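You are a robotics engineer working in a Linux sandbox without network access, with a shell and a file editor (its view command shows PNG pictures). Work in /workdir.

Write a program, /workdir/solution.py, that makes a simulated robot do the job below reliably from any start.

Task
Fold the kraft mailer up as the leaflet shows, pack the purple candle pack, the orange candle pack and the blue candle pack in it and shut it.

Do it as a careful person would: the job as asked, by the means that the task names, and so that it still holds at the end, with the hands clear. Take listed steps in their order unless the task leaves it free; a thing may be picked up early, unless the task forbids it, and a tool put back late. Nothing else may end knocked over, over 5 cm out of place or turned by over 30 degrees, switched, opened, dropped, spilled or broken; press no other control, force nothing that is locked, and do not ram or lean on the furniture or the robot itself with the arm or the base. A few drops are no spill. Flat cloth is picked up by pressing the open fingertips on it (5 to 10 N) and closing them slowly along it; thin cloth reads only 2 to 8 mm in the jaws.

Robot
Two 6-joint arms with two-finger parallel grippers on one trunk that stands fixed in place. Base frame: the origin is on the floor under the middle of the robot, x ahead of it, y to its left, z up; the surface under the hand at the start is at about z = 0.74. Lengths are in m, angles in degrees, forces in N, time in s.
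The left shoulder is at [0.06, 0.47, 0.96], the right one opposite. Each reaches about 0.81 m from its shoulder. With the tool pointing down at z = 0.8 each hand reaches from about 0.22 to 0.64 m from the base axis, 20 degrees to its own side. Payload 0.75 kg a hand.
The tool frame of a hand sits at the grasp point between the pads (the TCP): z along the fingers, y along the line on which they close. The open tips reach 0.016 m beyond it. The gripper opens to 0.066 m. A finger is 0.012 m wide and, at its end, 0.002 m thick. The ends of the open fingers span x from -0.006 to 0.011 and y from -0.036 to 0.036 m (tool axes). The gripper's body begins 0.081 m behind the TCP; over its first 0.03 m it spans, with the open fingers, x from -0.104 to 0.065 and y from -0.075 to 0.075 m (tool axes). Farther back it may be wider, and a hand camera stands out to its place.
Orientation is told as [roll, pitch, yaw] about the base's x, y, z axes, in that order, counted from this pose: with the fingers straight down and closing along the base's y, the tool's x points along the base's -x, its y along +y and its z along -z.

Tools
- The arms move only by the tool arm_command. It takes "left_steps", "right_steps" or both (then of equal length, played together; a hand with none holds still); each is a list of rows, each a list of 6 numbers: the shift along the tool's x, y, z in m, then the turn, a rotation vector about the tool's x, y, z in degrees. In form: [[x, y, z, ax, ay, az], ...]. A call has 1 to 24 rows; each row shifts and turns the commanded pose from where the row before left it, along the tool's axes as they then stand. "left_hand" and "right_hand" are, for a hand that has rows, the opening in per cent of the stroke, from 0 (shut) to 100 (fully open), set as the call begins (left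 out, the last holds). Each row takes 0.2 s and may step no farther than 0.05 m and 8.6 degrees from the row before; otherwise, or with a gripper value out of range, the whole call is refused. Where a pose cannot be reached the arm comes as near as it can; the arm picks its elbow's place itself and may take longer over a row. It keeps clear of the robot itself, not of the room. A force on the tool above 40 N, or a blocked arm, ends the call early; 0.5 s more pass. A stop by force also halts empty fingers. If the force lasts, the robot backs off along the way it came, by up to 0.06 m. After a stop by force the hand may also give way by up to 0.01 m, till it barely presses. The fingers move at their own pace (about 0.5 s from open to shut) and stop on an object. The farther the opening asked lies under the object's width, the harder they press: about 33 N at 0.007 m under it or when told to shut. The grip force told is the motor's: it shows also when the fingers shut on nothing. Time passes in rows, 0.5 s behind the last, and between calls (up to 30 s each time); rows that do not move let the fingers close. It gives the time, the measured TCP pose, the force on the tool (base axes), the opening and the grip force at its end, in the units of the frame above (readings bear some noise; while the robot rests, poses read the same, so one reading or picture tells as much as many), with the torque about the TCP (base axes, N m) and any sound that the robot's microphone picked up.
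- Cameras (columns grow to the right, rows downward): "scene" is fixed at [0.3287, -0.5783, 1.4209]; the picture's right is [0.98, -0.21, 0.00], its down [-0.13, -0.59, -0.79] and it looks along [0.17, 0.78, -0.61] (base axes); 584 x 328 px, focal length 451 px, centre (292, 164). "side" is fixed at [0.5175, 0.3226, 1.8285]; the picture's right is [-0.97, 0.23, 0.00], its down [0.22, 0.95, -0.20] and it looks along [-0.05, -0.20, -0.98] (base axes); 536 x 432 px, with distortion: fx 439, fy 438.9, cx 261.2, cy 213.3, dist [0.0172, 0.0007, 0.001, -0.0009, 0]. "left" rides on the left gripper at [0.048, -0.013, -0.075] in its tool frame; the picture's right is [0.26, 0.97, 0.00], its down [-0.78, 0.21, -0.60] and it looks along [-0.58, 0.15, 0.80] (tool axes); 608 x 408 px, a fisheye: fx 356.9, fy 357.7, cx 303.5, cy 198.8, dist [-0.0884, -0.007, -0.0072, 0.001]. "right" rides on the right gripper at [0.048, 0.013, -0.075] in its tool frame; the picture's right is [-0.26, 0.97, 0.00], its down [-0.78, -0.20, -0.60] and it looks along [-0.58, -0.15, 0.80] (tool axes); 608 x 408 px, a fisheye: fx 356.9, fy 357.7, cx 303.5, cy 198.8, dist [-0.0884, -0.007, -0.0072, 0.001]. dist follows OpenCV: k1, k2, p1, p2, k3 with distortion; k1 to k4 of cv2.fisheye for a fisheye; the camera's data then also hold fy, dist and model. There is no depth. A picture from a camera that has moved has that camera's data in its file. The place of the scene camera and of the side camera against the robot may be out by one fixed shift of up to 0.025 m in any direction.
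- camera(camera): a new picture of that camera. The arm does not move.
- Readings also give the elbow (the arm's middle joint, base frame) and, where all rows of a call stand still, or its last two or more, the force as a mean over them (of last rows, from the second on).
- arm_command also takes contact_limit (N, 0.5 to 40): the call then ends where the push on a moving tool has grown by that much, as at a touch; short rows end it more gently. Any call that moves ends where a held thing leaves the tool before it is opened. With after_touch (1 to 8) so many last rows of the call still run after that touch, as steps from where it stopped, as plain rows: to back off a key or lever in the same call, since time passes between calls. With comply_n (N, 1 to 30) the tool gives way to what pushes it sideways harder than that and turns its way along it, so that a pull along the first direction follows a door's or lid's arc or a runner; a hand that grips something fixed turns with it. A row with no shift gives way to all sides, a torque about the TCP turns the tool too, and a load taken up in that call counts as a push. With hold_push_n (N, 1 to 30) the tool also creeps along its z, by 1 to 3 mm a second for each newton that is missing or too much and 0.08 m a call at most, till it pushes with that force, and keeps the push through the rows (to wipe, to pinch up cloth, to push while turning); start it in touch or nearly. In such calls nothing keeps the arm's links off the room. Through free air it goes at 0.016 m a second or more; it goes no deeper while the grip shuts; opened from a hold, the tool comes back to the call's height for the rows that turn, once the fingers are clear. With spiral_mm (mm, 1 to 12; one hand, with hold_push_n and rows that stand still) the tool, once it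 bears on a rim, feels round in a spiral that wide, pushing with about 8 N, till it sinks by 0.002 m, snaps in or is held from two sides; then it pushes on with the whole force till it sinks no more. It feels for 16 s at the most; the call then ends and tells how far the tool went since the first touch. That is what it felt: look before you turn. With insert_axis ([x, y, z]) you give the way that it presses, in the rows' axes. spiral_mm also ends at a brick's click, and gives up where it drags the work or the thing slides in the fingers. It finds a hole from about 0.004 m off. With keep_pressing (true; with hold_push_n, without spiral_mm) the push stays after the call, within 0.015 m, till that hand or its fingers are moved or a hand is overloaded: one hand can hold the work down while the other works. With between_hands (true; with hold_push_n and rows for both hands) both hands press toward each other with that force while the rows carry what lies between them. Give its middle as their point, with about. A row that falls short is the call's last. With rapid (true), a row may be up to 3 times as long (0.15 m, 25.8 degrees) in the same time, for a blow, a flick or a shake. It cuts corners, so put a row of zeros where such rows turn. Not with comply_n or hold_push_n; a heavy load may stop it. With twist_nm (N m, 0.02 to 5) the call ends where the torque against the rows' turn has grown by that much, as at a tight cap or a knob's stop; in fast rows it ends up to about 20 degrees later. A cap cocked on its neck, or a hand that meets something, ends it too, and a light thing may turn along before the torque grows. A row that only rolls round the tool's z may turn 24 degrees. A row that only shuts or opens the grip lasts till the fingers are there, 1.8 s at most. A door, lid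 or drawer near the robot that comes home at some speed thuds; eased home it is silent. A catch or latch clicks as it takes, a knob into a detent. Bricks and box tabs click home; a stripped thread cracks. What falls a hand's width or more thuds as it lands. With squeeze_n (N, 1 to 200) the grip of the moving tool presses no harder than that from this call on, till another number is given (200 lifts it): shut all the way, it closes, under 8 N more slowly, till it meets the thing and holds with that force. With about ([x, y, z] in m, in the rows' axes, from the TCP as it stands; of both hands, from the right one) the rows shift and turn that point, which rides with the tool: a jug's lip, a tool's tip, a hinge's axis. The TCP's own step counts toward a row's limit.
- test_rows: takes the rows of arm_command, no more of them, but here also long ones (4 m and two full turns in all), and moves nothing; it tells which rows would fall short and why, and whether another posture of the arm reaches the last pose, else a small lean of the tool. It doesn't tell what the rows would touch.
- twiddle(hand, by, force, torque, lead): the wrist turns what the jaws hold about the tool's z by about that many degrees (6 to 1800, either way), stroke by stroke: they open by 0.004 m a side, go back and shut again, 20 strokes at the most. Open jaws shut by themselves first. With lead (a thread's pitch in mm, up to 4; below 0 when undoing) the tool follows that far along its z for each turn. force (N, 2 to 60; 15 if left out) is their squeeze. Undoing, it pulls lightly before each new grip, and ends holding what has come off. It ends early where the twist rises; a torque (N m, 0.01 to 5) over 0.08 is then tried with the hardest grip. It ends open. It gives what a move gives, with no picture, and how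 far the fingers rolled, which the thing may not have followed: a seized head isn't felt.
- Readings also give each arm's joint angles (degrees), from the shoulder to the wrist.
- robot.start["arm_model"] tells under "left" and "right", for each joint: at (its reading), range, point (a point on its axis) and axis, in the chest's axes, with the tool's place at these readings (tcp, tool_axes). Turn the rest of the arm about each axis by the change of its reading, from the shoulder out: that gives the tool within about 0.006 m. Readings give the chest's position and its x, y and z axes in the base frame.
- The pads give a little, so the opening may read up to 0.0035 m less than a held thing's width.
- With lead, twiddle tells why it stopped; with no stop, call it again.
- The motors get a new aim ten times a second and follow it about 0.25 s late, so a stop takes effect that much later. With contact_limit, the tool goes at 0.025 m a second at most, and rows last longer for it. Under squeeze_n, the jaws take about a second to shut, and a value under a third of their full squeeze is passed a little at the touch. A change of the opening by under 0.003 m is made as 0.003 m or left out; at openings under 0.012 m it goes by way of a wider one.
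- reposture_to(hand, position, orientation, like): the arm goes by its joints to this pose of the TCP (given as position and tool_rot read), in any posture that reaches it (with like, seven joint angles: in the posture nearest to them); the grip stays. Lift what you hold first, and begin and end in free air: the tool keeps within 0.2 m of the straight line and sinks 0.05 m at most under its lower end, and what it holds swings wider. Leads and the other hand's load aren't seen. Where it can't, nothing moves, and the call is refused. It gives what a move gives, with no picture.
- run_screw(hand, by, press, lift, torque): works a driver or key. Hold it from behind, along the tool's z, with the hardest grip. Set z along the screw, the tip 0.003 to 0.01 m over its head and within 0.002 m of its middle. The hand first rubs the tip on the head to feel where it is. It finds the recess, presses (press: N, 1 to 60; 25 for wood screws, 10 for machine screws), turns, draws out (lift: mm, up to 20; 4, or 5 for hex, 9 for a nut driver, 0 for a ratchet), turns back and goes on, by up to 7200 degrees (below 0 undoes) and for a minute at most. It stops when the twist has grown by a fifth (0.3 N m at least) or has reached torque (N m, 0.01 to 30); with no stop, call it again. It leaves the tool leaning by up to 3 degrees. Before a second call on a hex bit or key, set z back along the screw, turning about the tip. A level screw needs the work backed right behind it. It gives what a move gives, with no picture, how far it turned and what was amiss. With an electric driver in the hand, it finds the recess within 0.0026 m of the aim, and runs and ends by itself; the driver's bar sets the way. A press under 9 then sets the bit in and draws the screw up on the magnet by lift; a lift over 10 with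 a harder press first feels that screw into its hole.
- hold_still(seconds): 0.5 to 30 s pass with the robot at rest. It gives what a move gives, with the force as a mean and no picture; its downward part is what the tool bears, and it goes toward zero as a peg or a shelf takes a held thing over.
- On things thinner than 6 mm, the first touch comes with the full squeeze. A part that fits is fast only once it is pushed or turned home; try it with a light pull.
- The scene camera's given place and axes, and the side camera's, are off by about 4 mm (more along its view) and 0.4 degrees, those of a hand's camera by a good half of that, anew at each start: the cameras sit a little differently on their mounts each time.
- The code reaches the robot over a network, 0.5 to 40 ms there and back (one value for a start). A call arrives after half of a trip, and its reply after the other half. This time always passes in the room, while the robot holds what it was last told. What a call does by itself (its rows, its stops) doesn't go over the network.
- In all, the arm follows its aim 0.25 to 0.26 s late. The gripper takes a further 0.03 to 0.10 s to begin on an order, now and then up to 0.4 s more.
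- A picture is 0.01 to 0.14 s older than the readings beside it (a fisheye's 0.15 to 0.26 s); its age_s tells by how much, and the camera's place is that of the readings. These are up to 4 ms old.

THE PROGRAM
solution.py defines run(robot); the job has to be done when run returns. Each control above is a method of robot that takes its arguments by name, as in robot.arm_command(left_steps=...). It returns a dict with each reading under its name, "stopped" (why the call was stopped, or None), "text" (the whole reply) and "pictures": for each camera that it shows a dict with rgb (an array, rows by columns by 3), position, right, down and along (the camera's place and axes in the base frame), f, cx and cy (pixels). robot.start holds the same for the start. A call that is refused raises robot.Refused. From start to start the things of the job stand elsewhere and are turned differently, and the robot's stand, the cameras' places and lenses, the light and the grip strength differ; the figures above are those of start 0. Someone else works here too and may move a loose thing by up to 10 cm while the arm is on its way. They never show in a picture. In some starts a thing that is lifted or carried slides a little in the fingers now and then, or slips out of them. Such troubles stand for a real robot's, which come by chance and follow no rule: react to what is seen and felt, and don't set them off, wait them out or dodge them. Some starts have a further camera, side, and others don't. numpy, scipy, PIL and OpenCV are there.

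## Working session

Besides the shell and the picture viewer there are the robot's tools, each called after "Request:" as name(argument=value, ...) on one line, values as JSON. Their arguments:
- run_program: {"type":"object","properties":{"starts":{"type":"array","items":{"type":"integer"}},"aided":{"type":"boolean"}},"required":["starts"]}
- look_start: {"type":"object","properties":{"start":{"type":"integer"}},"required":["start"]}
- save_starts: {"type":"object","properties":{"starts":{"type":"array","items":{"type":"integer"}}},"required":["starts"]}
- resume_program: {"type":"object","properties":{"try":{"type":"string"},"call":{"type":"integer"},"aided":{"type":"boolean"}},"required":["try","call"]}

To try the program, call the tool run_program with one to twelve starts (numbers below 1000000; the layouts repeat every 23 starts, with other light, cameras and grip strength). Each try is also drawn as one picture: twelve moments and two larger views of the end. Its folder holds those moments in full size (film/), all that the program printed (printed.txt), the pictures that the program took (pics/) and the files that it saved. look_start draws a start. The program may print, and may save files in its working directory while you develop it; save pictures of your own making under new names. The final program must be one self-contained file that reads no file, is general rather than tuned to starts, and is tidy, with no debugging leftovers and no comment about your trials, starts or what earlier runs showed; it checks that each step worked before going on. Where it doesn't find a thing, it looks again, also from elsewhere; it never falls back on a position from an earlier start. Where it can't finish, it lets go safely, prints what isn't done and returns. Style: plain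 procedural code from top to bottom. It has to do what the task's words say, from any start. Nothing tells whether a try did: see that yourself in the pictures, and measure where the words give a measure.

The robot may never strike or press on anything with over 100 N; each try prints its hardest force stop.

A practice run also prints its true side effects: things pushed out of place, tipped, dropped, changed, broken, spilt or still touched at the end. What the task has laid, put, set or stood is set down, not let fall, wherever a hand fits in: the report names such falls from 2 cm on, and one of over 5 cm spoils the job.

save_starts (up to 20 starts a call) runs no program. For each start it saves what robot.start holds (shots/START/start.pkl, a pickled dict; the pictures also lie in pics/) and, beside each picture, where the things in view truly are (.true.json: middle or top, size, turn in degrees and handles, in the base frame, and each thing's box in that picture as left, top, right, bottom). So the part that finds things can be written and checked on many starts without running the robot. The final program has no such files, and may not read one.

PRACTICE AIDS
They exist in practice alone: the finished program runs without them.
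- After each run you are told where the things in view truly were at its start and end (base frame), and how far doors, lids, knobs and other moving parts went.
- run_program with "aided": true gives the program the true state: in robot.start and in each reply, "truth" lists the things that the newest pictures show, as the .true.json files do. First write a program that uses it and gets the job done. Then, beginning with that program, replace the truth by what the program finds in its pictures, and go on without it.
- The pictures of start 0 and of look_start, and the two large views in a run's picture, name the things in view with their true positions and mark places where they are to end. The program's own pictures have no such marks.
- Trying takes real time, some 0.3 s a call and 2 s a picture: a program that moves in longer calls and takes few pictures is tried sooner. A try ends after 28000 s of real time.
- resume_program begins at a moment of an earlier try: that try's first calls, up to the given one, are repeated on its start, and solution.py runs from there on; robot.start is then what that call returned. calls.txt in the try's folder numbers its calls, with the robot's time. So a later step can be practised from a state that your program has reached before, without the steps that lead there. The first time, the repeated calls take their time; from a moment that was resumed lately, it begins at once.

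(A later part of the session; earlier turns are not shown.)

```bash
cd /workdir && cat src/a_geom.py dev/dbg.py dev/e32.py dev/e33.py dev/mk.sh dev/o.sh
```

```text
"""Folds a kraft mailer, packs three candle packs in it and shuts it.

Lengths are in mm and angles in degrees unless a name says otherwise.  A pose is a 4 x 4 matrix.
A hand's pose is that of the point between its fingertips, with the tool's axes.
"""
from itertools import groupby, product
from types import SimpleNamespace

import cv2
import numpy as np
from scipy import ndimage
from scipy.optimize import least_squares
from scipy.spatial import cKDTree
from scipy.spatial.transform import Rotation

TABLE = 740.0
HANDS = ("left", "right")
X, Y, Z = np.eye(3)
FAR = np.array([[5000.0, 0, 0]])


class Trouble(Exception):
    """A step cannot be done, or did not work."""


# ---------------------------------------------------------------- geometry

def sin(angle):
    return np.sin(np.radians(angle))


def cos(angle):
    return np.cos(np.radians(angle))


def unit(vector):
    vector = np.asarray(vector, float)
    return vector / np.linalg.norm(vector, axis=-1, keepdims=True)


def wrap(angle):
    return (angle + 180) % 360 - 180


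def frame(place=(0, 0, 0), axes=np.eye(3)):
    pose = np.eye(4)
    pose[:3, :3] = axes
    pose[:3, 3] = place
    return pose


def shift(x=0, y=0, z=0):
    return frame((x, y, z))


def spin(axis, angle):
    """Matrix of a turn about a unit axis."""
    k = np.array([[0, -axis[2], axis[1]], [axis[2], 0, -axis[0]], [-axis[1], axis[0], 0]])
    return np.eye(3) + sin(angle) * k + (1 - cos(angle)) * k @ k


def turn(axis, angle, through=(0, 0, 0)):
    axes = spin(axis, angle)
    return frame(through - axes @ through, axes)


def invert(pose):
    return frame(-pose[:3, :3].T @ pose[:3, 3], pose[:3, :3].T)


def apply(pose, points):
    return np.asarray(points, float) @ pose[:3, :3].T + pose[:3, 3]


def on_table(x, y, yaw):
    return frame((x, y, TABLE), spin(Z, yaw))


def yaw_of(pose):
    return np.degrees(np.arctan2(pose[1, 0], pose[0, 0]))


def rotation_between(a, b):
    return Rotation.from_matrix(a[:3, :3].T @ b[:3, :3]).as_rotvec(degrees=True)


def blend(a, b, share):
    axes = a[:3, :3] @ Rotation.from_rotvec(share * rotation_between(a, b), degrees=True).as_matrix()
    return frame(a[:3, 3] + share * (b[:3, 3] - a[:3, 3]), axes)


def steps_between(a, b, length, angle):
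    return max(np.linalg.norm(b[:3, 3] - a[:3, 3]) / length, np.linalg.norm(rotation_between(a, b)) / angle)


def aim(tip, along, across):
    """A hand's pose: fingertips at tip, pointing along, closing as nearly as can be across."""
    along = unit(along)
    across = unit(across - along * np.dot(across, along))
    return frame(tip, np.column_stack([np.cross(across, along), across, along]))


def leaning(tilt, toward):
    """The direction of fingers whose hand leans by tilt toward the given azimuth."""
    return np.array([-sin(tilt) * cos(toward), -sin(tilt) * sin(toward), -cos(tilt)])


# ---------------------------------------------------------------- the arms

SHOULDER = {"left": np.array([60.0, 470, 960]), "right": np.array([60.0, -470, 960])}
JOINT_SIGN = {"left": np.array([-1, 1, 1, -1, 1, -1]), "right": np.ones(6)}
JOINT_RANGE = np.array([[-175, 175], [-104, 70], [18, 178], [-175, 175], [-105, 126], [-175, 175]])
UPPER_ARM = np.array([59.5, 0, 300])
FOREARM = 300.0
TIP = np.array([2.0, 0, 18])  # from the tool's grasp point
HAND_LENGTH = np.array([0, 0, 200.0]) + TIP
DOWN = np.diag([-1.0, 1, -1])
OPEN = 66.0


def arm_links(hand, q):
    """The hand's pose, and a point on and the direction of each joint's axis."""
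    r1 = spin(Z, q[0])
    r2 = r1 @ spin(Y, q[1])
    r3 = r2 @ spin(Y, q[2])
    r4 = r3 @ spin(Z, q[3])
    r5 = r4 @ spin(Y, q[4])
    r6 = r5 @ spin(Z, q[5])
    elbow = SHOULDER[hand] + r2 @ UPPER_ARM
    wrist = elbow + FOREARM * r3[:, 2]
    points = np.array([SHOULDER[hand], SHOULDER[hand], elbow, wrist, wrist, wrist])
    axes = np.array([r1[:, 2], r2[:, 1], r3[:, 1], r4[:, 2], r5[:, 1], r6[:, 2]])
    return frame(wrist + r6 @ HAND_LENGTH, r6), points, axes


def forward(hand, q):
    return arm_links(hand, q)[0]


def postures(hand, pose):
    """The two sets of joint angles, one for each way to bend the wrist, that give a pose."""
    wrist = apply(pose, -HAND_LENGTH) - SHOULDER[hand]
    upper = np.linalg.norm(UPPER_ARM)
    kink = np.arctan2(UPPER_ARM[0], UPPER_ARM[2])
    c = (wrist @ wrist - upper ** 2 - FOREARM ** 2) / (2 * upper * FOREARM)
    if abs(c) > 1:
        return []
    bend = np.arccos(c)
    pitch = np.arctan2(np.hypot(*wrist[:2]), wrist[2]) - np.arctan2(FOREARM * np.sin(bend), upper + FOREARM * c)
    arm = np.degrees([np.arctan2(wrist[1], wrist[0]), pitch - kink, bend + kink])
    w = (spin(Z, arm[0]) @ spin(Y, arm[1] + arm[2])).T @ pose[:3, :3]
    return [np.r_[arm, np.degrees([np.arctan2(s * w[1, 2], s * w[0, 2]), s * np.arccos(np.clip(w[2, 2], -1, 1)),
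                                   np.arctan2(s * w[2, 1], -s * w[2, 0])])] for s in (1, -1)]


def nearest_posture(hand, pose, near):
    found = [near + wrap(q - near) for q in postures(hand, pose)]
    return min(found, key=lambda q: np.abs(q - near).sum()) if found else None


def joint_room(q):
    """How far a posture is from the joints' stops and from a straight wrist."""
    return min((q - JOINT_RANGE[:, 0]).min(), (JOINT_RANGE[:, 1] - q).min(), 2 * (abs(q[4]) - 5))


def hand_blocks():
    """The hand as boxes (lowest corner, highest corner), and the finger that each moves with."""
    blocks = [((-24, -76, -120), (18, 76, -90), 0), ((-37, -45, -153), (23, 45, -118), 0),
              ((-108, -23, -158), (-57, 23, -106), 0), ((-62, -25, -158), (-22, 25, -122), 0),
              ((15, -28, -118), (64, 28, -88), 0), ((-27, -35, -243), (23, 35, -153), 0)]
    for finger in (1, -1):
        for back in range(10, 100, 10):
            flare = min(68, back - 3)
            near, far = sorted([finger * 0.09 * (back - 10), finger * (2 + 0.37 * flare)])
            blocks.append(((-5 - 0.42 * flare, near, -back), (5 + 0.28 * flare, far, 10 - back), finger))
    return [np.array(column, float) for column in zip(*blocks)]


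BLOCK_LOW, BLOCK_HIGH, BLOCK_FINGER = hand_blocks()
CORNERS = np.array([[i, j, k] for i in (0, 1) for j in (0, 1) for k in (0, 1)])


def blocks_at(gap, skip):
    """The hand's boxes at an opening, without the last skip mm of the fingers."""
    keep = BLOCK_HIGH[:, 2] <= -skip
    offset = np.outer(BLOCK_FINGER * gap / 2, Y)
    return (BLOCK_LOW + offset)[keep], (BLOCK_HIGH + offset)[keep]


def hand_clearance(pose, gap, points, skip=0):
    """The least distance from the hand to some points; below 0 where they are inside it."""
    low, high = blocks_at(gap, skip)
    local = apply(invert(pose), points)[:, None]
    outside = np.maximum(low - local, local - high)
    return (np.linalg.norm(np.maximum(outside, 0), axis=2) + np.minimum(outside.max(2), 0)).min()


def hand_corners(pose, gap, skip=0):
    low, high = blocks_at(gap, skip)
    return apply(pose, (low[:, None] + CORNERS * (high - low)[:, None]).reshape(-1, 3))


def arm_points(hand, q, gap):
    """Points on the hand and the forearm."""
    pose, joints, axes = arm_links(hand, q)
    ring = [side * 33 * axes[4] + up * 24 * np.cross(axes[3], axes[4]) for side in (-1, 1) for up in (-1, 1)]
    forearm = [joints[3] - back * axes[3] + offset for back in range(0, 300, 25) for offset in ring]
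    return np.vstack([hand_corners(pose, gap), forearm])


# ---------------------------------------------------------------- the mailer
# Its frame has the origin on the table under the middle of the base, x to the right and y toward the lid.
# A panel's own frame is that of the flat blank with z = 0 in the middle of the card.

CARD = 3.0
WALL_HINGE, LID_HINGE, TUCK_HINGE = 54.0, 118.7, 225.0
EAR_HINGE, WING_HINGE = 99.8, 92.0
OUTER_HINGE, TOP_HINGE, INNER_HINGE, INNER_EDGE = 103.3, 168.3, 175.3, 239.3
SIDES = {"left": -1, "right": 1}
ENDS = {"front": -1, "back": 1}


def mirrored(half):
    return half + [(-x, y) for x, y in reversed(half)]


def mailer_panels():
    """Each panel's parent, a point on its hinge, the way that it points from there, and its outline."""
    panels = {
        "base": (None, None, None, mirrored([(OUTER_HINGE, -54), (OUTER_HINGE, 54)])),
        "front": ("base", -WALL_HINGE * Y, -Y, mirrored([(3, -108.5), (9, -113), (12, -119), (99, -119), (99, -54)])),
        "back": ("base", WALL_HINGE * Y, Y, mirrored([(99, 54), (99, LID_HINGE)])),
        "lid": ("back", LID_HINGE * Y, Y, mirrored([(WING_HINGE, LID_HINGE), (WING_HINGE, TUCK_HINGE)])),
        "tuck": ("lid", TUCK_HINGE * Y, Y, mirrored([(88, TUCK_HINGE), (88, 266), (84.5, 277), (77, 283), (70, 284.5)])),
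    }
    ear = [(EAR_HINGE, 57.3), (145.5, 57.3), (149, 61), (149, 101.5), (127, 115.7), (EAR_HINGE, 117.7)]
    wing = [(92, 121), (110, 126.5), (125, 138), (137, 151), (149, 168), (149, 199.5), (92, 220.5)]
    for side, s in SIDES.items():
        for end, e in ENDS.items():
            panels[f"{side} {end} ear"] = (end, s * EAR_HINGE * X, s * X, [(s * x, e * y) for x, y in ear])
        panels[f"{side} wing"] = ("lid", s * WING_HINGE * X, s * X, [(s * x, y) for x, y in wing])
        for name, parent, near, far, wide, narrow in (
                ("outer", "base", OUTER_HINGE, TOP_HINGE, 55.3, 55.3),
                ("top", f"{side} outer", TOP_HINGE, INNER_HINGE, 53, 52),
                ("inner", f"{side} top", INNER_HINGE, INNER_EDGE, 51.6, 48)):
            outline = [(s * near, -wide), (s * far, -narrow), (s * far, narrow), (s * near, wide)]
            panels[f"{side} {name}"] = (parent, s * near * X, s * X, outline)
    return panels


PANELS = mailer_panels()


def panel_frame(name, folds):
    """A panel's pose in the mailer's frame, given the angle of each fold that is not flat."""
    parent, hinge, outward, _ = PANELS[name]
    if parent is None:
        return shift(z=CARD / 2)
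    return panel_frame(parent, folds) @ turn(np.cross(outward, Z), folds.get(name, 0), hinge)


def panel_samples(name, spacing=6.0):
    outline = np.array(PANELS[name][3], np.float32)
    xs, ys = (np.arange(low + 2, high, spacing) for low, high in zip(outline.min(0), outline.max(0)))
    points = [(x, y) for x in xs for y in ys if cv2.pointPolygonTest(outline, (float(x), float(y)), False) > 0]
    for a, b in zip(outline, np.roll(outline, -1, 0)):
        points += list(np.linspace(a, b, int(np.linalg.norm(b - a) / spacing) + 1, endpoint=False))
    return np.column_stack([points, np.zeros(len(points))])


SAMPLES = {name: panel_samples(name) for name in PANELS}


def mailer_points(folds, without=()):
    return np.vstack([FAR] + [apply(panel_frame(name, folds), SAMPLES[name]) for name in PANELS if name not in without])
# development aids, appended to the sources
import os,pickle,time,sys,traceback
np.set_printoptions(precision=1,suppress=True,linewidth=200)
OFF={3:{'left':[-0.5,-0.1,0.1,0.2,-1.4,0.3],'right':[0.6,0.3,-0.2,-2.2,0.9,-1.1]},22:{'left':[-1.3,.8,-.5,4.5,.6,.7],'right':[1.4,.1,-.3,-2.2,-1.7,.3]},12:{'left':[-.2,-.2,.2,-1.3,-2.3,-2],'right':[-1.1,-.1,-.1,3.2,-.1,2.1]}}
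D=SimpleNamespace(n=0,log=[],out=None,t0=time.time(),pic=0,truth=None,aided=True,running=False,tilt=0,agreed=(0,0))
def P(*a):
    if D.out is None: D.out=open('out.txt','w')
    print('#%d t%.0f'%(D.n,job.reading['clock']),*a,file=D.out,flush=True)
class Counted:
    def __init__(s,r): s.r=r;s.start=r.start;s.Refused=r.Refused
    def __getattr__(s,k):
        def f(**kw):
            r=getattr(s.r,k)(**kw);D.n+=1
            if k=='camera': D.pic=D.n;D.truth=r.get('truth')
            if k!='camera':
                e=[l for l in r['text'].split('\n') if l and not l.startswith(('left','right','chest','clock','truth','stops so'))]
                if e or r['stopped']: P('  !!',k,r['stopped'],e)
            return r
        return f
def short(k): return {'left':'L','right':'R'}.get(k.split()[0],'')+''.join(w[:2] for w in k.split() if w not in SIDES)
def tname(n):
    n=n[13:].replace('outer wall','outer').replace('inner wall','inner').replace('wall top','top').replace(' wall','').replace('lid wing','wing').replace('tuck flap','tuck')
    return n
def told(truths):
    """the truth of some pictures as (box pose, folds), in the job's own (maybe mirrored) frame"""
    box,f,ax,packs=None,{},{},{}
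    for tr in truths:
        for t in tr or []:
            if t['name']=='kraft mailer': box=on_table(1000*t['centre'][0],1000*t['centre'][1],t['yaw']);D.tilt=t.get('tilt',0)
            elif t['name']=='candle pack': packs[tuple(t['centre'])]=t
            elif 'now' in t and t['name'].startswith('kraft'): f[tname(t['name'])]=t['now'];ax[tname(t['name'])]=np.array(t['axis'])
    D.packs=list(packs.values())
    if box is not None:
        lid=None
        for n,a in ax.items():
            a=box[:3,:3].T@a;s=SIDES.get(n.split()[0],0)
            if 'back ear' in n: f.setdefault('back',np.degrees(np.arctan2(-s*a[2],-s*a[1])))
            if 'front ear' in n: f.setdefault('front',np.degrees(np.arctan2(s*a[2],-s*a[1])))
            if 'wing' in n: lid=np.degrees(np.arctan2(-s*a[2],-s*a[1]))
        if lid is not None and 'back' in f: f.setdefault('lid',wrap(lid-f['back']))
    if job.box is not None and np.linalg.det(job.box)<0:
        f={(k.replace('left','@').replace('right','left').replace('@','right')):v for k,v in f.items()}
        if box is not None: box=box@np.diag([-1,1,1,1])
    return box,f
def where(b): return '(%.0f %.0f %.0f)'%(b[0,3],b[1,3],np.degrees(np.arctan2(-b[0,1],b[1,1]))) if b is not None else '(?)'
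def snap(cam,tag=''):
    if not D.aided or cam not in job.robot.start['pictures']: return
    r=job.robot.camera(camera=cam);box,f=told([r.get('truth')])
    D.log.append(dict(tag=tag,views=[dict(name=cam,call=D.pic)]))
    P('[%d]'%(len(D.log)-1),'~'+tag,where(box),'TILT%d'%D.tilt if D.tilt>1 else '',' '.join('%s=%.0f'%(short(k),f[k]) for k in PANELS if abs(f.get(k,0))>2.5 and (abs(f[k]-job.folds[k])>3.5)))
_view_of,_locate_mailer,_agreement,_solve_calibration,_find_rack=view_of,locate_mailer,agreement,solve_calibration,find_rack
def view_of(name,picture):
    v=_view_of(name,picture);v.call=D.pic;v.truth=D.truth;return v
def agreement(shape,views):
    D.agreed=_agreement(shape,views);return D.agreed
def keep(tag,views,**more):
    D.log.append(dict(tag=tag,views=[dict(name=v.name,call=v.call,picture={k:x for k,x in v.picture.items() if k!='rgb'},given=v.given,read=v.read,gaps=v.gaps,truth=v.truth) for v in views],
        off={h:arms[h].offset.copy() for h in HANDS},mounts={k:v.copy() for k,v in job.mounts.items()},box=job.box,folds=dict(job.folds),**more))
def locate_mailer(views,doubts,*a):
    keep('look',views,doubts=doubts);before=job.box;t0=time.process_time();ok=_locate_mailer(views,doubts,*a);box,f=told([v.truth for v in views]);D.log[-1].update(box2=job.box,folds2=dict(job.folds))
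    d=invert(before)@job.box;err=''
    if box is not None:
        e=job.box[:2,3]-box[:2,3]-job.gauge;err='E(%.0f %.0f %.0f)%s'%(*e,yaw_of(invert(box)@job.box),' TILT%d'%D.tilt if D.tilt>1 else '')
    P('[%d]'%(len(D.log)-1),'LOOK' if doubts else 'look','' if ok else 'FAILED',where(job.box),'d(%.0f %.0f %.0f)'%(d[0,3],d[1,3],yaw_of(d)),err,'%d %.2f'%D.agreed,
      ' '.join('%s=%.0f%s'%(short(k)+'*'*(k not in doubts),job.folds[k],'/%.0f'%f[k] if k in f else '') for k in PANELS if k in doubts or abs(f.get(k,job.folds[k])-job.folds[k])>5.5),'%.0fs'%(time.process_time()-t0) if doubts else '')
    return ok
def solve_calibration(views):
    keep('calibration',views);w=_solve_calibration(views);box,f=told([v.truth for v in views]);job.gauge=job.box[:2,3]-box[:2,3] if box is not None else np.zeros(2)
    P('[%d] calibrated'%(len(D.log)-1),len(views),'slip %.1f'%w,where(job.box),'gauge',job.gauge,*[arms[h].offset for h in HANDS]);return w
def find_rack():
    v=_find_rack();keep('rack',[v],rack=job.rack);t=[t for t in v.truth or [] if t['name']=='order rack']
    P('[%d] rack'%(len(D.log)-1),where(job.rack),t and where(on_table(1000*t[0]['centre'][0],1000*t[0]['centre'][1],t[0]['yaw'])),'%d %.2f'%D.agreed);return v
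_rack_still_there=rack_still_there
def rack_still_there():
    r=_rack_still_there();P('rack still',r,'%d %.2f'%D.agreed);return r
import builtins
def print(*a,**k):
    if 'file' not in k and D.running: P('PRINT',*a)
    builtins.print(*a,**k)
def launch(robot,side=None):
    begin(Counted(robot));D.aided='truth' in robot.start;job.gauge=np.zeros(2)
    if side is None: side=int(1e4*robot.start['pictures']['scene']['position'][0])%2
    if not side: job.mounts.pop('side',0)
    P('cameras',list(job.mounts))
def say(tag,h,finger=0):
    Mi=invert(job.box);g=gap_of(h);a=apply(Mi@pose_of(h),(0,finger*g/2,0));d=apply(Mi@goal_of(h),(0,finger*g/2,0));i=lambda v:' '.join('%.0f'%x for x in v)
    P(tag,h[0],i(a),'| err',i(a-d),'| F',i(Mi[:3,:3]@job.reading[h+'_contact_force']),'| gap %.1f'%g,'q [',i(joints(h)))
def mark(name):
    while os.path.exists('mark_%s.pkl'%name): name+='2'
    pickle.dump(dict(log=D.log),open('log.pkl','wb'))
    st=dict(n=D.n,job={k:v for k,v in vars(job).items() if k not in('robot','reading')},arms={h:vars(arms[h]) for h in HANDS},reading={k:v for k,v in job.reading.items() if k not in('pictures','truth')})
    pickle.dump(st,open('mark_%s.pkl'%name,'wb'));P('MARK',name)
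def resume(robot,path=None):
    import glob
    if path is None:
        for path in sorted(glob.glob('/workdir/runs/*/mark_*.pkl'))[::-1]:
            r=pickle.load(open(path,'rb'))['reading']
            if abs(r['clock']-robot.start['clock'])<8 and np.allclose(r['left_position']+r['right_position'],robot.start['left_position']+robot.start['right_position'],atol=4e-4): break
        else: raise Exception('no mark')
        path=path[14:]
    D.aided='truth' in robot.start;D.mark=path.split('mark_')[1][:-4]
    st=pickle.load(open('/workdir/runs/'+path,'rb'));job.robot=Counted(robot);job.reading=st['reading'];vars(job).update(st['job']);D.n=st['n']
    for h in HANDS: vars(arms[h]).update(st['arms'][h])
def fresh(robot,s):
    begin(Counted(robot))
    for h in HANDS: arms[h].offset=np.array(OFF[s][h],float);restart(h)
    tr=robot.start['truth'];m=[t for t in tr if t['name']=='kraft mailer'][0];job.box=on_table(1000*m['centre'][0],1000*m['centre'][1],m['yaw'])
    r=[t for t in tr if t['name']=='order rack']
    if r: job.obstacles=[apply(on_table(1000*r[0]['centre'][0],1000*r[0]['centre'][1],r[0]['yaw']),[(x,y,z) for x in range(-60,61,15) for y in range(-100,101,20) for z in(10,35,60,85)])]
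def guarded(f):
    D.running=True
    try: f()
    except Exception as e: P('FAILED',repr(e),' < '.join('%s:%d'%(t.name,t.lineno) for t in traceback.extract_tb(e.__traceback__)[::-1]))
    finally: pickle.dump(dict(log=D.log),open('log.pkl','wb'));P('real %.0f'%(time.time()-D.t0))

def parkboth():
    for h,y in(('left',400),('right',-300)): reposture(h,postures(h,aim((340,y,960),-Z,Y))[0])
OFF_XY={0: [0.428, 0.267], 1: [0.422, 0.154], 2: [0.355, 0.121], 3: [0.362, 0.038], 4: [0.423, 0.273], 5: [0.409, 0.261], 6: [0.365, 0.181], 7: [0.334, 0.185], 8: [0.355, 0.211], 9: [0.378, 0.242], 10: [0.437, 0.205], 11: [0.357, 0.204], 12: [0.398, 0.108], 13: [0.425, 0.197], 14: [0.46, 0.298], 15: [0.384, 0.218], 16: [0.347, 0.079], 17: [0.441, 0.218], 18: [0.335, 0.27], 19: [0.431, 0.234], 20: [0.415, 0.248], 21: [0.338, 0.256], 22: [0.385, 0.007]}

def note_option(o,a,b): P('  option',o,'card %.0f arm %.0f'%(a,b))
def start_of(robot):
    m=[t for t in robot.start['truth'] if t['name']=='kraft mailer'][0]['centre']
    s=min(OFF_XY,key=lambda k:np.hypot(OFF_XY[k][0]-m[0],OFF_XY[k][1]-m[1]))
    OFF.setdefault(s,{h:[0]*6 for h in HANDS});fresh(robot,s);P('start',s)
def rejoin(robot,s):
    r=robot.hold_still(seconds=.5);job.robot,job.reading=Counted(robot),r
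    job.box, job.folds, job.obstacles, job.pinned = None, dict.fromkeys(PANELS, 0.0), [], False
    for h,arm in arms.items():
        arm.offset,arm.push,arm.load=np.array(OFF[s][h],float),np.zeros(3),None;restart(h);reposture(h,arm.goal)
    snap('side')
def angle_of(cam,name):
    tr=job.robot.camera(camera=cam).get('truth') or []
    return {tname(t['name']):t['now'] for t in tr if 'now' in t and t['name'].startswith('kraft')}.get(name,np.nan)
def why(stages):
    out=[]
    for i,at in enumerate(stages):
        w={n:hand_clearance(at.pose,at.gap,apply(panel_frame(n,at.folds),SAMPLES[n]),30*(n in at.touch))+6*(n in at.touch) for n in PANELS}
        n=min(w,key=w.get);out.append((w[n],i,n))
    return '%.0f stage %d %s'%min(out)
def survey(hand,options,plan,least=0):
    for o in options:
        st=plan(*o);print(o,why(st),'arm %.0f'%best_posture(hand,[in_room(a.pose) for a in st],(False,))[0])
    raise Trouble('surveyed')
def variant(options):
    try: k=int(open('/workdir/dev/variant.txt').read())
    except Exception: k=0
    open('/workdir/dev/variant.txt','w').write(str(k+1));P('variant',options[k%len(options)]);return options[k%len(options)]
def arm_why(hand,poses):
    theirs=cKDTree(arm_points(other(hand),arms[other(hand)].goal,gap_of(other(hand))));out=[]
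    if not postures(hand,poses[0]): return 'far0'
    for q in postures(hand,poses[0]):
        rows=[]
        for i,p in enumerate(poses):
            path=trace(hand,q,[p],40)
            if path is None: rows.append((-999,'far',i));break
            for q in path:
                pts=arm_points(hand,q,0);j=np.minimum(q-JOINT_RANGE[:,0],JOINT_RANGE[:,1]-q)
                rows+=[(j.min(),'q%d=%.0f'%(j.argmin()+1,q[j.argmin()]),i),(2*(abs(q[4])-5),'straight',i),(np.maximum(pts[:,0]-195,pts[:,2]-835).min(),'slab',i),(min(theirs.query(pts)[0].min()-20,hand_clearance(forward(hand,q),0,theirs.data)-5),'other',i),(hand_corners(forward(hand,q),0,60)[:,2].min()-TABLE,'table',i)]
        out.append('%.0f %s@%d'%min(rows))
    return ' / '.join(out)
def survey(hand,options,plan,least=0):
    for o in options:
        st=plan(*o);print(o,why(st),'| arm',arm_why(hand,[in_room(a.pose) for a in st]))
    raise Trouble('surveyed')
def true_packs(cam='side'):
    if not D.aided: return
    tr=job.robot.camera(camera=cam).get('truth') or []
    ps=[t for t in tr if t['name']=='candle pack']
    box=told([tr])[0];box=job.box if box is None else box
    P('   packs',*['(%.0f %.0f %.0f y%.0f t%.0f)'%(*apply(invert(box),1000*np.array(t['centre'])),wrap(t['yaw']-yaw_of(box)),t['tilt']) for t in ps if t['tilt']<80 or np.hypot(*apply(invert(box),1000*np.array(t['centre']))[:2])<120])
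    return ps
class Scored(Exception): pass
def score_of(f,*a):
    global choose
    keep=choose
    def fake(hand,options,plan,least=-5):
        best=(-99,None,None,None)
        for o in options:
            st=plan(*o);room=min(8,min(clearance(s) for s in st))
            if room>best[0]:
                r,q,_=best_posture(hand,[in_room(s.pose) for s in st],(False,))
                if q is not None and min(room,r)>best[0]: best=(min(room,r),o,trace(hand,q,[in_room(s.pose) for s in st],40)[-1],hand)
        raise Scored(best)
    choose=fake;pinned=job.pinned;job.pinned=False
    try: f(*a)
    except Scored as e: return e.args[0]
    finally: choose=keep;job.pinned=pinned

def run(robot):
    launch(robot);guarded(do_job)

def run(robot):
    resume(robot,'083_start20/mark_walls.pkl')
    global play
    _play=play
    def slow(hand,stages,*a):
        if len(stages)==13:
            snap('scene','before');snap('left','before')
            for i in range(0,13,2):
                _play(hand,stages[i:i+2] if i else stages[:1],*a);say('st%d'%i,'left',1);snap('scene','st');snap('left','st')
        else: _play(hand,stages,*a)
    play=slow
    def f():
        for end in ("back", "front"):
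            ear = f"left {end} ear"
            achieve(f"folding in a {end} ear", lambda: job.folds[ear] > 80, lambda attempt: tuck_ear(end), {end: (65, 100), ear: (-20, 120)},1)
            achieve(f"righting the {end} wall", lambda: job.folds[end] > 84, lambda attempt: nudge_wall(end), {end: (65, 100), ear: (70, 120)})
    guarded(f)
#!/bin/bash
# mk.sh experiment.py : sources + aids + experiment -> solution.py
cd /workdir; cat src/[a-y]_*.py dev/dbg.py $1 > solution.py; python3 -c "import solution"
#!/bin/bash
for f in /workdir/runs/$(printf %03d $((10#$1)))_start${2:-*}/out.txt; do grep -v option $f | sed -E "s/ q \[.*//; s/ +/ /g; s/ \| gap 0.0//" | cut -c1-150; done
```

```bash
cd /workdir && cat src/b_motion.py
```

```text
# ---------------------------------------------------------------- moving the arms
# The joints are soft, rub, and are read with an offset.  Each command therefore leads the wanted
# angles by what friction, weight and the wanted push take up.

STIFFNESS = np.array([110, 230, 230, 50, 100, 13.0])  # N m per radian
HALF_TURN = turn(Z, 180)
FULL_SQUEEZE = 200

job = SimpleNamespace()
arms = {hand: SimpleNamespace() for hand in HANDS}


def begin(robot):
    job.robot, job.reading = robot, robot.start
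    job.box, job.rack, job.folds, job.pinned = None, None, dict.fromkeys(PANELS, 0.0), False
    job.obstacles = np.array(list(product(range(240, 700, 25), range(-500, 500, 25), (TABLE + 90,))))
    job.mounts = {name: np.zeros(6) for name in robot.start["pictures"]}
    for hand, arm in arms.items():
        arm.offset, arm.push, arm.load = np.zeros(6), np.zeros(3), None
        restart(hand)


def restart(hand):
    """Takes the place where the hand is for the place where it was told to be."""
    arm = arms[hand]
    arm.told, arm.goal, arm.lead = pose_read(hand), joints(hand), np.zeros(6)


def pose_read(hand):
    axes = Rotation.from_euler("xyz", job.reading[hand + "_tool_rot"], degrees=True).as_matrix() @ DOWN
    return frame(1000 * np.array(job.reading[hand + "_position"]), axes) @ frame(TIP)


def joints(hand):
    """The true joint angles."""
    read = np.array(job.reading[hand + "_joint angles"])[[0, 1, 3, 4, 5, 6]] * JOINT_SIGN[hand]
    if abs(read[4]) > 10:
        read = nearest_posture(hand, pose_read(hand), read)
    return read + arms[hand].offset


def pose_of(hand):
    return forward(hand, joints(hand))


def goal_of(hand):
    return forward(hand, arms[hand].goal)


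def gap_of(hand):
    return 1000 * job.reading[hand + "_finger_gap"]


def friction_band(hand, q):
    """The leads at which each joint begins to move backward and forward."""
    pose, points, axes = arm_links(hand, q)
    masses = [(0.8, 0.3 * points[1] + 0.7 * points[2], 2), (0.7, (points[2] + points[3]) / 2, 4),
              (0.3, points[3] + 40 * pose[:3, 2], 5), (0.6, points[3] + 110 * pose[:3, 2] - 15 * pose[:3, 0], 6)]
    load = np.zeros(6)
    for mass, place, borne_by in masses:
        load[:borne_by] += -9.81e-3 * mass * (np.cross(place - points, Z) * axes).sum(1)[:borne_by]
    middle = np.array([0, -0.53, 0.40, -0.05, 0.06, 0]) + np.array([0, -0.119, -0.225, -0.66, -0.51, 0.86]) * load
    width = np.array([0.23, -0.06, 0.25, 0.05, 0.03, 0.34]) + np.array([0, 0.097, 0.036, 0.35, 0.21, -1]) * abs(load)
    return middle - np.maximum(width, 0), middle + np.maximum(width, 0)


def command_for(hand, q):
    """The pose to ask for so that the joints come to q."""
    arm = arms[hand]
    arm.lead = np.clip(arm.lead + 4 * (q - arm.goal), *friction_band(hand, q))
    arm.goal = q
    pose, points, axes = arm_links(hand, q)
    torque = np.cross(axes, pose[:3, 3] - points) @ arm.push / 1000
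    return forward(hand, q - arm.offset + arm.lead + np.degrees(torque / STIFFNESS))


def rows_between(a, b, count):
    a, b = a @ frame(-TIP), b @ frame(-TIP)
    turning = list(rotation_between(a, b) / count)
    return [[float(value) for value in list(blend(a, b, i / count)[:3, :3].T @ (b[:3, 3] - a[:3, 3]) / count / 1000) + turning]
            for i in range(count)]


def call(**arguments):
    """Plays rows.  Tells whether they ran to their end, which they don't when something leaves the fingers."""
    job.reading = job.robot.arm_command(**arguments)
    stopped = job.reading["stopped"]
    if stopped and "left the tool" not in stopped:
        for hand in HANDS:
            arms[hand].push = np.zeros(3)
            restart(hand)
        raise Trouble("the arm was stopped: " + stopped)
    return not stopped


def reposture(hand, q, splits=2):
    """Goes to a posture by the joints.  After it the pose that the robot was told is known exactly."""
    arm = arms[hand]
    start, lead = arm.goal, arm.lead
    asked = command_for(hand, q)
    tool = asked @ frame(-TIP)
    try:
        job.reading = job.robot.reposture_to(
            hand=hand, position=(tool[:3, 3] / 1000).tolist(), like=np.insert((q - arm.offset) * JOINT_SIGN[hand], 2, 0).tolist(),
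            orientation=Rotation.from_matrix(tool[:3, :3] @ DOWN).as_euler("xyz", degrees=True).tolist())
        arm.told = asked
    except job.robot.Refused as refusal:
        arm.goal, arm.lead = start, lead
        if not splits:
            raise Trouble(f"the {hand} arm cannot change its posture: {refusal}") from None
        for part in (0.4 * start + 0.6 * q, q):
            reposture(hand, part, splits - 1)


def opening(hand, gap, squeeze):
    return {} if gap is None else {hand + "_hand": float(np.clip(100 * gap / OPEN, 0, 100)), "squeeze_n": squeeze}


def drive(hand, path, gap=None, squeeze=FULL_SQUEEZE, pushes=None):
    """Plays a list of postures, with an opening and a push (N) for each posture."""
    arm = arms[hand]
    pushes = [arm.push] * len(path) if pushes is None else pushes
    rows = []
    for q, arm.push in zip(path, pushes):
        asked = command_for(hand, q)
        rows += rows_between(arm.told, asked, int(steps_between(arm.told, asked, 46, 8.4)) + 1)
        arm.told = asked
    for first in range(0, len(rows), 24):
        if not call(**{hand + "_steps": rows[first:first + 24]}, **opening(hand, gap, squeeze)):
            reached = int(np.argmin(np.abs(np.array(path) - joints(hand)).max(1)))
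            reposture(hand, path[reached])
            if reached + 1 < len(path):
                drive(hand, path[reached + 1:], gap, squeeze, pushes[reached + 1:])
            return


def grip(hand, gap, squeeze=FULL_SQUEEZE):
    """Sets the opening and tells the one that the fingers have reached."""
    call(**{hand + "_steps": [[0] * 6] * 4}, **opening(hand, gap, squeeze))
    return gap_of(hand)


def wait(seconds):
    job.reading = job.robot.hold_still(seconds=seconds)


def trace(hand, q, poses, pace=25.0):
    """Joint angles that lead from q along straight lines through the poses; None where the arm can't."""
    path = []
    for target in poses:
        start, share = forward(hand, q), 0.0
        stride = 1 / max(1, np.ceil(steps_between(start, target, pace, min(8, pace / 3.5))))
        while share < 1 - 1e-6:
            for part in (1, 0.5, 0.25, 0.1):
                ahead = min(1, share + part * stride)
                found = nearest_posture(hand, blend(start, target, ahead), q)
                if found is None:
                    return None
                if np.abs(found - q).max() < 14:
                    break
            q, share = found, ahead
            path.append(q)
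    return path


def move(hand, poses, pace=25.0, gap=None, squeeze=FULL_SQUEEZE, pushes=None):
    """Straight moves through poses, by pace mm in each fifth of a second, pushing with a force (N) at each."""
    path, forces = [arms[hand].goal], [arms[hand].push]
    for i, pose in enumerate(poses):
        part = trace(hand, path[-1], [pose], pace)
        if part is None or min(joint_room(q) for q in part) < -3:
            raise Trouble(f"the {hand} arm cannot follow a move")
        path += part
        forces += list(np.linspace(forces[-1], np.zeros(3) if pushes is None else pushes[i], len(part) + 1)[1:])
    drive(hand, path[1:], gap, squeeze, forces[1:])


def press(hand, force):
    """Presses down with a force (N) from where the hand is."""
    arm = arms[hand]
    wanted = 0.8 * force
    for _ in range(3):
        pushes = np.linspace(arm.push, (*arm.push[:2], -wanted), 2 + int(abs(wanted + arm.push[2]) / 4))[1:]
        drive(hand, [arm.goal] * len(pushes), pushes=pushes)
        missing = force - job.reading[hand + "_contact_force"][2]
        if abs(missing) < 0.12 * force or not force:
            return
        wanted = np.clip(wanted + 0.8 * missing, 0.3 * force, 2 * force)


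def settle(hand, within=0.8):
    """Takes out what friction has left between the hand and its goal."""
    arm = arms[hand]
    for _ in range(3):
        miss = arm.goal - joints(hand)
        if np.linalg.norm(goal_of(hand)[:3, 3] - pose_of(hand)[:3, 3]) < within:
            return
        low, high = friction_band(hand, arm.goal)
        edge = 0.1 * (high - low)
        moved = np.where(miss > 0, np.maximum(arm.lead + miss, high - edge), np.minimum(arm.lead + miss, low + edge))
        arm.lead = np.where(np.abs(miss) < 0.05, arm.lead, moved)
        asked = forward(hand, arm.goal - arm.offset + arm.lead)
        rows, arm.told = rows_between(arm.told, asked, 2), asked
        call(**{hand + "_steps": rows})


# ---------------------------------------------------------------- finding a way

def other(hand):
    return HANDS[hand == "left"]


def room_around(hand, q, gap, points):
    """The least distance of the hand and forearm from the table, the robot's stand, the other arm and the points."""
    pose = forward(hand, q)
    own = arm_points(hand, q, gap)
    if arms[hand].load is not None:
        own = np.vstack([own, apply(pose, arms[hand].load)])
    partner = other(hand)
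    theirs = arm_points(partner, arms[partner].goal, gap_of(partner))
    near = np.vstack([points.data, theirs])
    near = near[np.linalg.norm(near - apply(pose, (0, 0, -100)), axis=1) < 190]
    return min(own[:, 2].min() - TABLE, np.maximum(own[:, 0] - 195, own[:, 2] - 835).min(),
               points.query(own)[0].min(), cKDTree(theirs).query(own)[0].min() - 15,
               hand_clearance(pose, gap, near) if len(near) else 100)


def surroundings():
    points = [job.obstacles]
    if job.box is not None:
        points.append(apply(job.box, mailer_points(job.folds)))
    return cKDTree(np.vstack(points))


def joint_line(hand, a, b, stride=36):
    count = int(np.ceil(max(1, np.abs(b - a).max() / 8, steps_between(forward(hand, a), forward(hand, b), stride, stride / 4.5))))
    return list(np.linspace(a, b, count + 1)[1:])


def way_points(hand, q):
    """Postures from which to leave or reach q: itself, then ever farther up and back."""
    pose = forward(hand, q)
    home = unit((SHOULDER[hand] - pose[:3, 3]) * (1, 1, 0))
    found = [nearest_posture(hand, frame(distance * direction) @ pose, q)
             for distance in (50, 100, 160, 230) for direction in (Z, -pose[:3, 2], unit(Z + home))]
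    found += [q - (0, lift, 0, 0, 0, 0) for lift in (10, 20, 35)]
    return [q] + [higher for higher in found if higher is not None and joint_room(higher) > 0 and np.abs(higher - q).max() < 100]


def find_way(hand, target, gap):
    """Postures by which the arm gets to the target without touching anything."""
    start, points, dice = arms[hand].goal, surroundings(), np.random.default_rng(0)
    ends = [(forward(hand, q), room_around(hand, q, gap, points)) for q in (start, target)]

    def roomy(q, margin):
        close_to_ends = [room - 2 + max(0, steps_between(pose, forward(hand, q), 5, 2) - 10) for pose, room in ends]
        return room_around(hand, q, gap, points) > min(margin, *close_to_ends)

    def free(a, b, margin):
        line = joint_line(hand, a, b, 10 + margin)
        return all(roomy(line[i], margin) for i in np.argsort(np.abs(np.linspace(-1, 1, len(line)))))

    for margin in (25, 12, 5):
        outs = [q for q in way_points(hand, start) if q is start or free(start, q, margin)]
        ins = [q for q in way_points(hand, target) if q is target or free(q, target, margin)]
        pairs = sorted(product(outs, ins), key=lambda pair: np.abs(np.diff([start, *pair, target], axis=0))[:, :3].sum())
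        detours = [(a, (a + b) / 2 + dice.normal((0, -15, 0, 0, 0, 0), (20, 15, 20, 40, 25, 40)), b) for a, b in pairs * (1 + 150 // len(pairs))]
        for way in pairs + detours:
            if joint_room(way[1]) > 0 and all(free(a, b, margin) for a, b in zip(way, way[1:])):
                return [q for q in way if q is not start and q is not target] + [target]
    raise Trouble(f"the {hand} arm finds no free way")


def travel(hand, target, gap):
    """Takes the hand through free air to a posture."""
    arm = arms[hand]
    arm.push = np.zeros(3)
    way = find_way(hand, target, max(gap, gap_of(hand)))
    gap = gap if arm.load is None else None
    path = [arm.goal]
    for q in way:
        if path[-1][4] * q[4] > 0:
            path += joint_line(hand, path[-1], q)
        else:
            drive(hand, path, gap)
            reposture(hand, q)
            path = [q]
    drive(hand, path, gap)
    reposture(hand, target)


def best_posture(hand, poses, flips=(False, True)):
    """For a row of poses: the room that the joints have, the first posture, and the hand's half turn if any."""
    best = (-np.inf, -np.inf, None, None)
    theirs = cKDTree(arm_points(other(hand), arms[other(hand)].goal, gap_of(other(hand))))
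    for flip in flips:
        roll = HALF_TURN if flip else np.eye(4)
        for q in postures(hand, poses[0] @ roll):
            path = trace(hand, q, [pose @ roll for pose in poses], 40)
            if path is None:
                continue
            room = min(joint_room(p) for p in path)
            for p in path[::2]:
                points = arm_points(hand, p, 0)
                room = min(room, np.maximum(points[:, 0] - 195, points[:, 2] - 835).min(), theirs.query(points)[0].min() - 20,
                           hand_clearance(forward(hand, p), 0, theirs.data) - 5,
                           hand_corners(forward(hand, p), 0, 60)[:, 2].min() - TABLE)
            score = min(room, 12) - np.abs(q - arms[hand].goal).max() / 40
            if room > 0 and score > best[0]:
                best = (score, room, q, roll)
    return best[1:]


def reach(hand, poses, gap, flips=(False, True)):
    """Brings the hand to the first pose, such that it can go on through the others.  Returns its half turn."""
    room, q, roll = best_posture(hand, poses, flips)
    if q is None:
        raise Trouble(f"the {hand} arm cannot reach")
    travel(hand, q, gap)
    return roll
```

```bash
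cd /workdir && for s in 2 0 5 9 14 18; do echo "== $s"; dev/o.sh 86 $s | sed -n '/MARK wing2/,$p' | head -40; done
```

```text
== 2
#951 t1310 MARK wing2
#958 t1324 [94] look (404 161 -95) d(-2 1 -0) E(1 3 0) 510 0.92 
#961 t1333 !! arm_command stopped in row 8 (left hand): the held thing left the tool; the commanded pose is now the measured one ['stopped in row 8 (l
#963 t1336 !! arm_command stopped in row 3 (left hand): the held thing left the tool; the commanded pose is now the measured one ['stopped in row 3 (l
#965 t1343 twisted l -8 50 175 | err 2 -2 4 | F -2 -5 5 | gap 7.8
#973 t1352 [95] LOOK (403 159 -94) d(2 -1 0) E(-1 1 -0) 527 0.98 li=1/-0 tu=49 2s
#973 t1352 MARK tuck
#987 t1372 [96] look (415 180 -96) d(-22 10 -2) E(0 0 -0) 769 0.97 
#994 t1378 [97] look (415 180 -96) d(0 0 0) E(0 0 -0) 772 0.97 
#997 t1384 [98] ~swept (411 175 -96) li=23 tu=119
#998 t1384 !! arm_command stopped in row 4 (left hand): the held thing left the tool; the commanded pose is now the measured one ['stopped in row 4 (l
#1004 t1392 !! arm_command stopped in row 2 (left hand): the held thing left the tool; the commanded pose is now the measured one ['stopped in row 2 (
#1008 t1397 [99] ~carried (392 177 -96) li=29 tu=129 Lwi=94
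#1013 t1405 home l -31 -18 103 | err -1 21 27 | F -0 11 22 | gap 66.1
#1014 t1405 [100] ~home (376 180 -97) tu=79
#1024 t1413 [101] LOOK (357 205 -100) d(-19 -60 -4) E(-1 0 0) 654 0.98 li=6/5 tu=63/66 3s
#1033 t1425 [102] look (357 206 -100) d(-0 0 -0) E(-1 1 -0) 709 0.96 
#1036 t1431 [103] ~swept (354 200 -100) li=20 tu=119
#1041 t1437 !! arm_command stopped in row 2 (left hand): the held thing left the tool; the commanded pose is now the measured one ['stopped in row 2 (
#1045 t1441 [104] ~carried (345 202 -99) li=41 tu=130
#1049 t1448 home l -31 -24 91 | err -1 14 15 | F -1 4 15 | gap 66.1
#1050 t1448 [105] ~home (339 202 -98) li=56 tu=121
#1058 t1453 [106] LOOK (333 214 -99) d(-4 -25 1) E(-1 -0 -0) 610 0.97 li=28/29 tu=79/77 3s
#1067 t1463 [107] look (334 215 -99) d(-1 1 -0) E(-1 1 -0) 589 0.97 
#1070 t1468 [108] ~swept (340 207 -100) li=47 tu=93
#1077 t1477 [109] ~carried (344 206 -100) li=68 tu=93
#1080 t1483 home l -31 -30 84 | err -1 8 8 | F -0 4 16 | gap 65.4
#1081 t1483 [110] ~home (335 209 -99) li=79
#1089 t1488 [111] LOOK (331 218 -97) d(-2 -3 2) E(-2 1 0) 677 0.98 li=46/46 tu=78/77 3s
#1089 t1488 FAILED Trouble('shutting the lid did not work') achieve:1842 < do_job:2017 < guarded:2129
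#1089 t1488 real 2240
== 0
#1126 t1571 MARK wing2
#1133 t1585 [114] look (404 161 -95) d(-2 0 0) E(1 2 0) 292 0.94 
#1137 t1601 twisted l -10 48 175 | err 0 -3 4 | F -2 -4 4 | gap 8.6
#1138 t1601 !! arm_command stopped in row 3 (left hand): the held thing left the tool; the commanded pose is now the measured one ['stopped in row 3 (
#1147 t1612 [115] LOOK (404 159 -95) d(1 0 0) E(0 -1 0) 465 0.91 li=-1/0 tu=49 2s
#1147 t1612 MARK tuck
#1161 t1633 [116] look (413 189 -94) d(-30 7 1) E(1 0 0) 559 0.94 
#1169 t1643 [117] look (413 188 -94) d(0 -1 -0) E(1 0 -0) 566 0.95 
#1172 t1650 [118] ~swept (416 185 -94) li=21 tu=116 Lto=88 Lin=92
#1179 t1659 [119] ~carried (407 185 -93) li=43 tu=128 Lto=88 Lin=92
#1183 t1666 home l -32 -23 91 | err -2 15 15 | F -1 2 14 | gap 66.1
#1184 t1666 [120] ~home (403 187 -93) li=59 tu=114 Lto=88 Lin=92
#1194 t1674 [121] LOOK (390 196 -94) d(-6 -23 0) E(-0 -0 1) 572 0.98 li=31/31 tu=77/75 3s
#1204 t1693 [122] look (390 197 -94) d(-1 -0 0) E(-0 1 1) 524 0.98 
#1207 t1698 [123] ~swept (403 191 -96) li=55 Lto=88 Lin=92
#1214 t1707 [124] ~carried (407 191 -96) li=71 Lto=88 Lin=92
#1219 t1715 home l -33 -33 79 | err -3 5 2 | F 1 8 15 | gap 65.8
#1220 t1715 [125] ~home (398 192 -94) li=86 tu=58 Lto=88 Lin=92
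#1228 t1720 [126] LOOK (389 198 -92) d(-1 -1 2) E(0 1 1) 570 0.93 li=51/51 tu=62/60 3s
#1235 t1728 [127] look (389 198 -92) d(-0 0 -0) E(1 1 1) 489 0.95 
#1238 t1733 [128] ~swept (418 185 -99) li=86 tu=48 Lto=88 Lin=92
#1245 t1743 [129] ~carried (418 185 -99) li=76 Lto=88 Lin=92
#1250 t1752 home l -33 -34 80 | err -3 5 3 | F 1 5 12 | gap 66.0
#1251 t1752 [130] ~home (418 184 -99) li=86 tu=53 Lto=88 Lin=92
#1259 t1756 [131] LOOK (411 189 -97) d(8 22 -5) E(1 0 0) 605 0.97 li=53/53 tu=62/60 3s
#1259 t1756 FAILED Trouble('shutting the lid did not work') achieve:1842 < do_job:2017 < guarded:2129
#1259 t1756 real 2595
== 5
#1142 t1592 MARK wing2
#1149 t1605 [114] look (403 159 -93) d(-1 -0 0) E(0 0 -0) 253 0.97 
#1151 t1608 !! arm_command stopped in row 12 (left hand): the held thing left the tool; the commanded pose is now the measured one ['stopped in row 12
#1154 t1622 twisted l -8 40 173 | err 2 -3 2 | F -1 -4 5 | gap 8.3
#1155 t1622 !! arm_command stopped in row 3 (left hand): the held thing left the tool; the commanded pose is now the measured one ['stopped in row 3 (
#1164 t1636 [115] LOOK (410 155 -94) d(4 7 -1) E(-1 -1 -0) 313 0.90 li=5/2 tu=46 2s
#1164 t1636 MARK tuck
#1178 t1656 [116] look (420 180 -96) d(-26 8 -1) E(0 2 -1) 529 0.97 
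#1185 t1662 [117] look (420 181 -96) d(-0 0 -0) E(0 2 -1) 497 0.99 
#1188 t1668 [118] ~swept (413 181 -95) li=28 tu=117
#1193 t1674 !! arm_command stopped in row 4 (left hand): the held thing left the tool; the commanded pose is now the measured one ['stopped in row 4 (
#1196 t1678 [119] ~carried (411 182 -96) li=53 tu=124
#1201 t1686 home l -32 -41 76 | err -2 -2 -1 | F 2 0 13 | gap 65.7
#1202 t1686 [120] ~home (404 183 -93) li=91 tu=88
#1212 t1694 [121] LOOK (410 181 -94) d(1 -11 2) E(-1 0 -1) 780 0.92 li=90/91 tu=82/88 3s
#1212 t1694 real 2475
== 9
#999 t1525 MARK wing2
#1005 t1539 [107] look (403 161 -94) d(-1 -0 0) E(1 0 0) 166 0.93 Rwi*=93/103 Rto*=92/82 Rin*=88/98 
#1007 t1541 !! arm_command stopped in row 13 (left hand): the held thing left the tool; the commanded pose is now the measured one ['stopped in row 13
#1008 t1545 !! reposture_to stopped (left hand): the held thing left the tool; the commanded pose is now the measured one ['stopped (left hand): the h
#1010 t1556 twisted l -6 39 170 | err 4 -5 -0 | F -1 -4 8 | gap 6.4
#1017 t1568 [108] LOOK (411 156 -95) d(4 8 -1) E(2 -1 0) 130 0.84 li=1/1 tu=52 Rwi*=93/104 Rto*=92/82 Rin*=88/98 1s
#1017 t1568 MARK tuck
#1030 t1587 [109] look (421 176 -95) d(-20 8 -1) E(2 1 -0) 378 0.95 Rto*=92/82 
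#1036 t1592 [110] look (421 175 -95) d(0 -0 -0) E(1 1 -0) 451 0.94 Rto*=92/82 
#1039 t1598 [111] ~swept (416 173 -95) li=27 tu=113
#1046 t1607 [112] ~carried (411 174 -95) li=54 tu=123
#1051 t1616 home l -33 -40 75 | err -3 0 1 | F 1 3 14 | gap 66.0
#1052 t1616 [113] ~home (400 177 -92) li=91 tu=88
#1061 t1622 [114] LOOK (400 179 -91) d(-2 -20 5) E(0 1 0) 602 0.99 li=87/91 tu=86 Rto*=92/82 Rin*=88/98 2s
#1061 t1622 real 2244
== 14
#952 t1403 MARK wing2
#959 t1415 [103] look (398 158 -94) d(-0 -1 0) E(-0 -1 0) 168 0.94 
#962 t1423 !! arm_command stopped in row 5 (left hand): the held thing left the tool; the commanded pose is now the measured one ['stopped in row 5 (l
#965 t1432 twisted l -9 48 175 | err 1 -2 4 | F -1 -5 6 | gap 7.8
#972 t1443 [104] LOOK (400 158 -93) d(-0 2 0) E(1 -1 -0) 134 0.96 li=1/0 tu=49 1s
#972 t1443 MARK tuck
#985 t1463 [105] look (410 183 -94) d(-26 8 -1) E(1 -0 -0) 376 0.94 
#991 t1468 [106] look (410 184 -94) d(-0 -0 0) E(1 0 -0) 361 0.94 
#994 t1474 [107] ~swept (409 179 -94) li=22 tu=115 Lwi=98
#1001 t1483 [108] ~carried (409 178 -94) li=54 tu=115 Lwi=98
#1006 t1492 home l -34 -39 75 | err -4 -1 -1 | F 0 4 15 | gap 66.0
#1007 t1492 [109] ~home (396 183 -92) li=91 tu=88 Lwi=98
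#1016 t1499 [110] LOOK (394 188 -91) d(-3 -16 3) E(1 0 -0) 760 0.98 li=88/91 tu=88 2s
#1016 t1499 real 2155
== 18
#999 t1410 MARK wing2
#1006 t1424 [100] look (398 159 -95) d(-2 -2 -0) E(0 3 0) 325 0.93 
#1009 t1432 !! arm_command stopped in row 11 (left hand): the held thing left the tool; the commanded pose is now the measured one ['stopped in row 11
#1011 t1441 twisted l -8 49 175 | err 2 -2 4 | F -2 -4 7 | gap 8.0
#1019 t1450 [101] LOOK (395 159 -95) d(-0 -3 0) E(-3 3 0) 433 0.82 li=5/2 tu=50 2s
#1019 t1450 MARK tuck
#1033 t1470 [102] look (407 179 -95) d(-20 10 0) E(1 1 0) 647 0.94 
#1040 t1476 [103] look (407 179 -95) d(-0 0 -0) E(1 1 0) 666 0.95 
#1043 t1482 [104] ~swept (413 171 -95) li=24 tu=115 Rwi=97
#1050 t1490 [105] ~carried (415 170 -95) li=59 tu=114 Rwi=97
#1055 t1499 home l -33 -35 78 | err -3 3 1 | F 0 3 15 | gap 66.0
#1056 t1499 [106] ~home (404 174 -93) li=91 tu=88
#1066 t1506 [107] LOOK (394 183 -93) d(-4 -14 2) E(0 1 0) 610 0.86 li=86/91 tu=83/88 3s
#1066 t1506 real 2282
```

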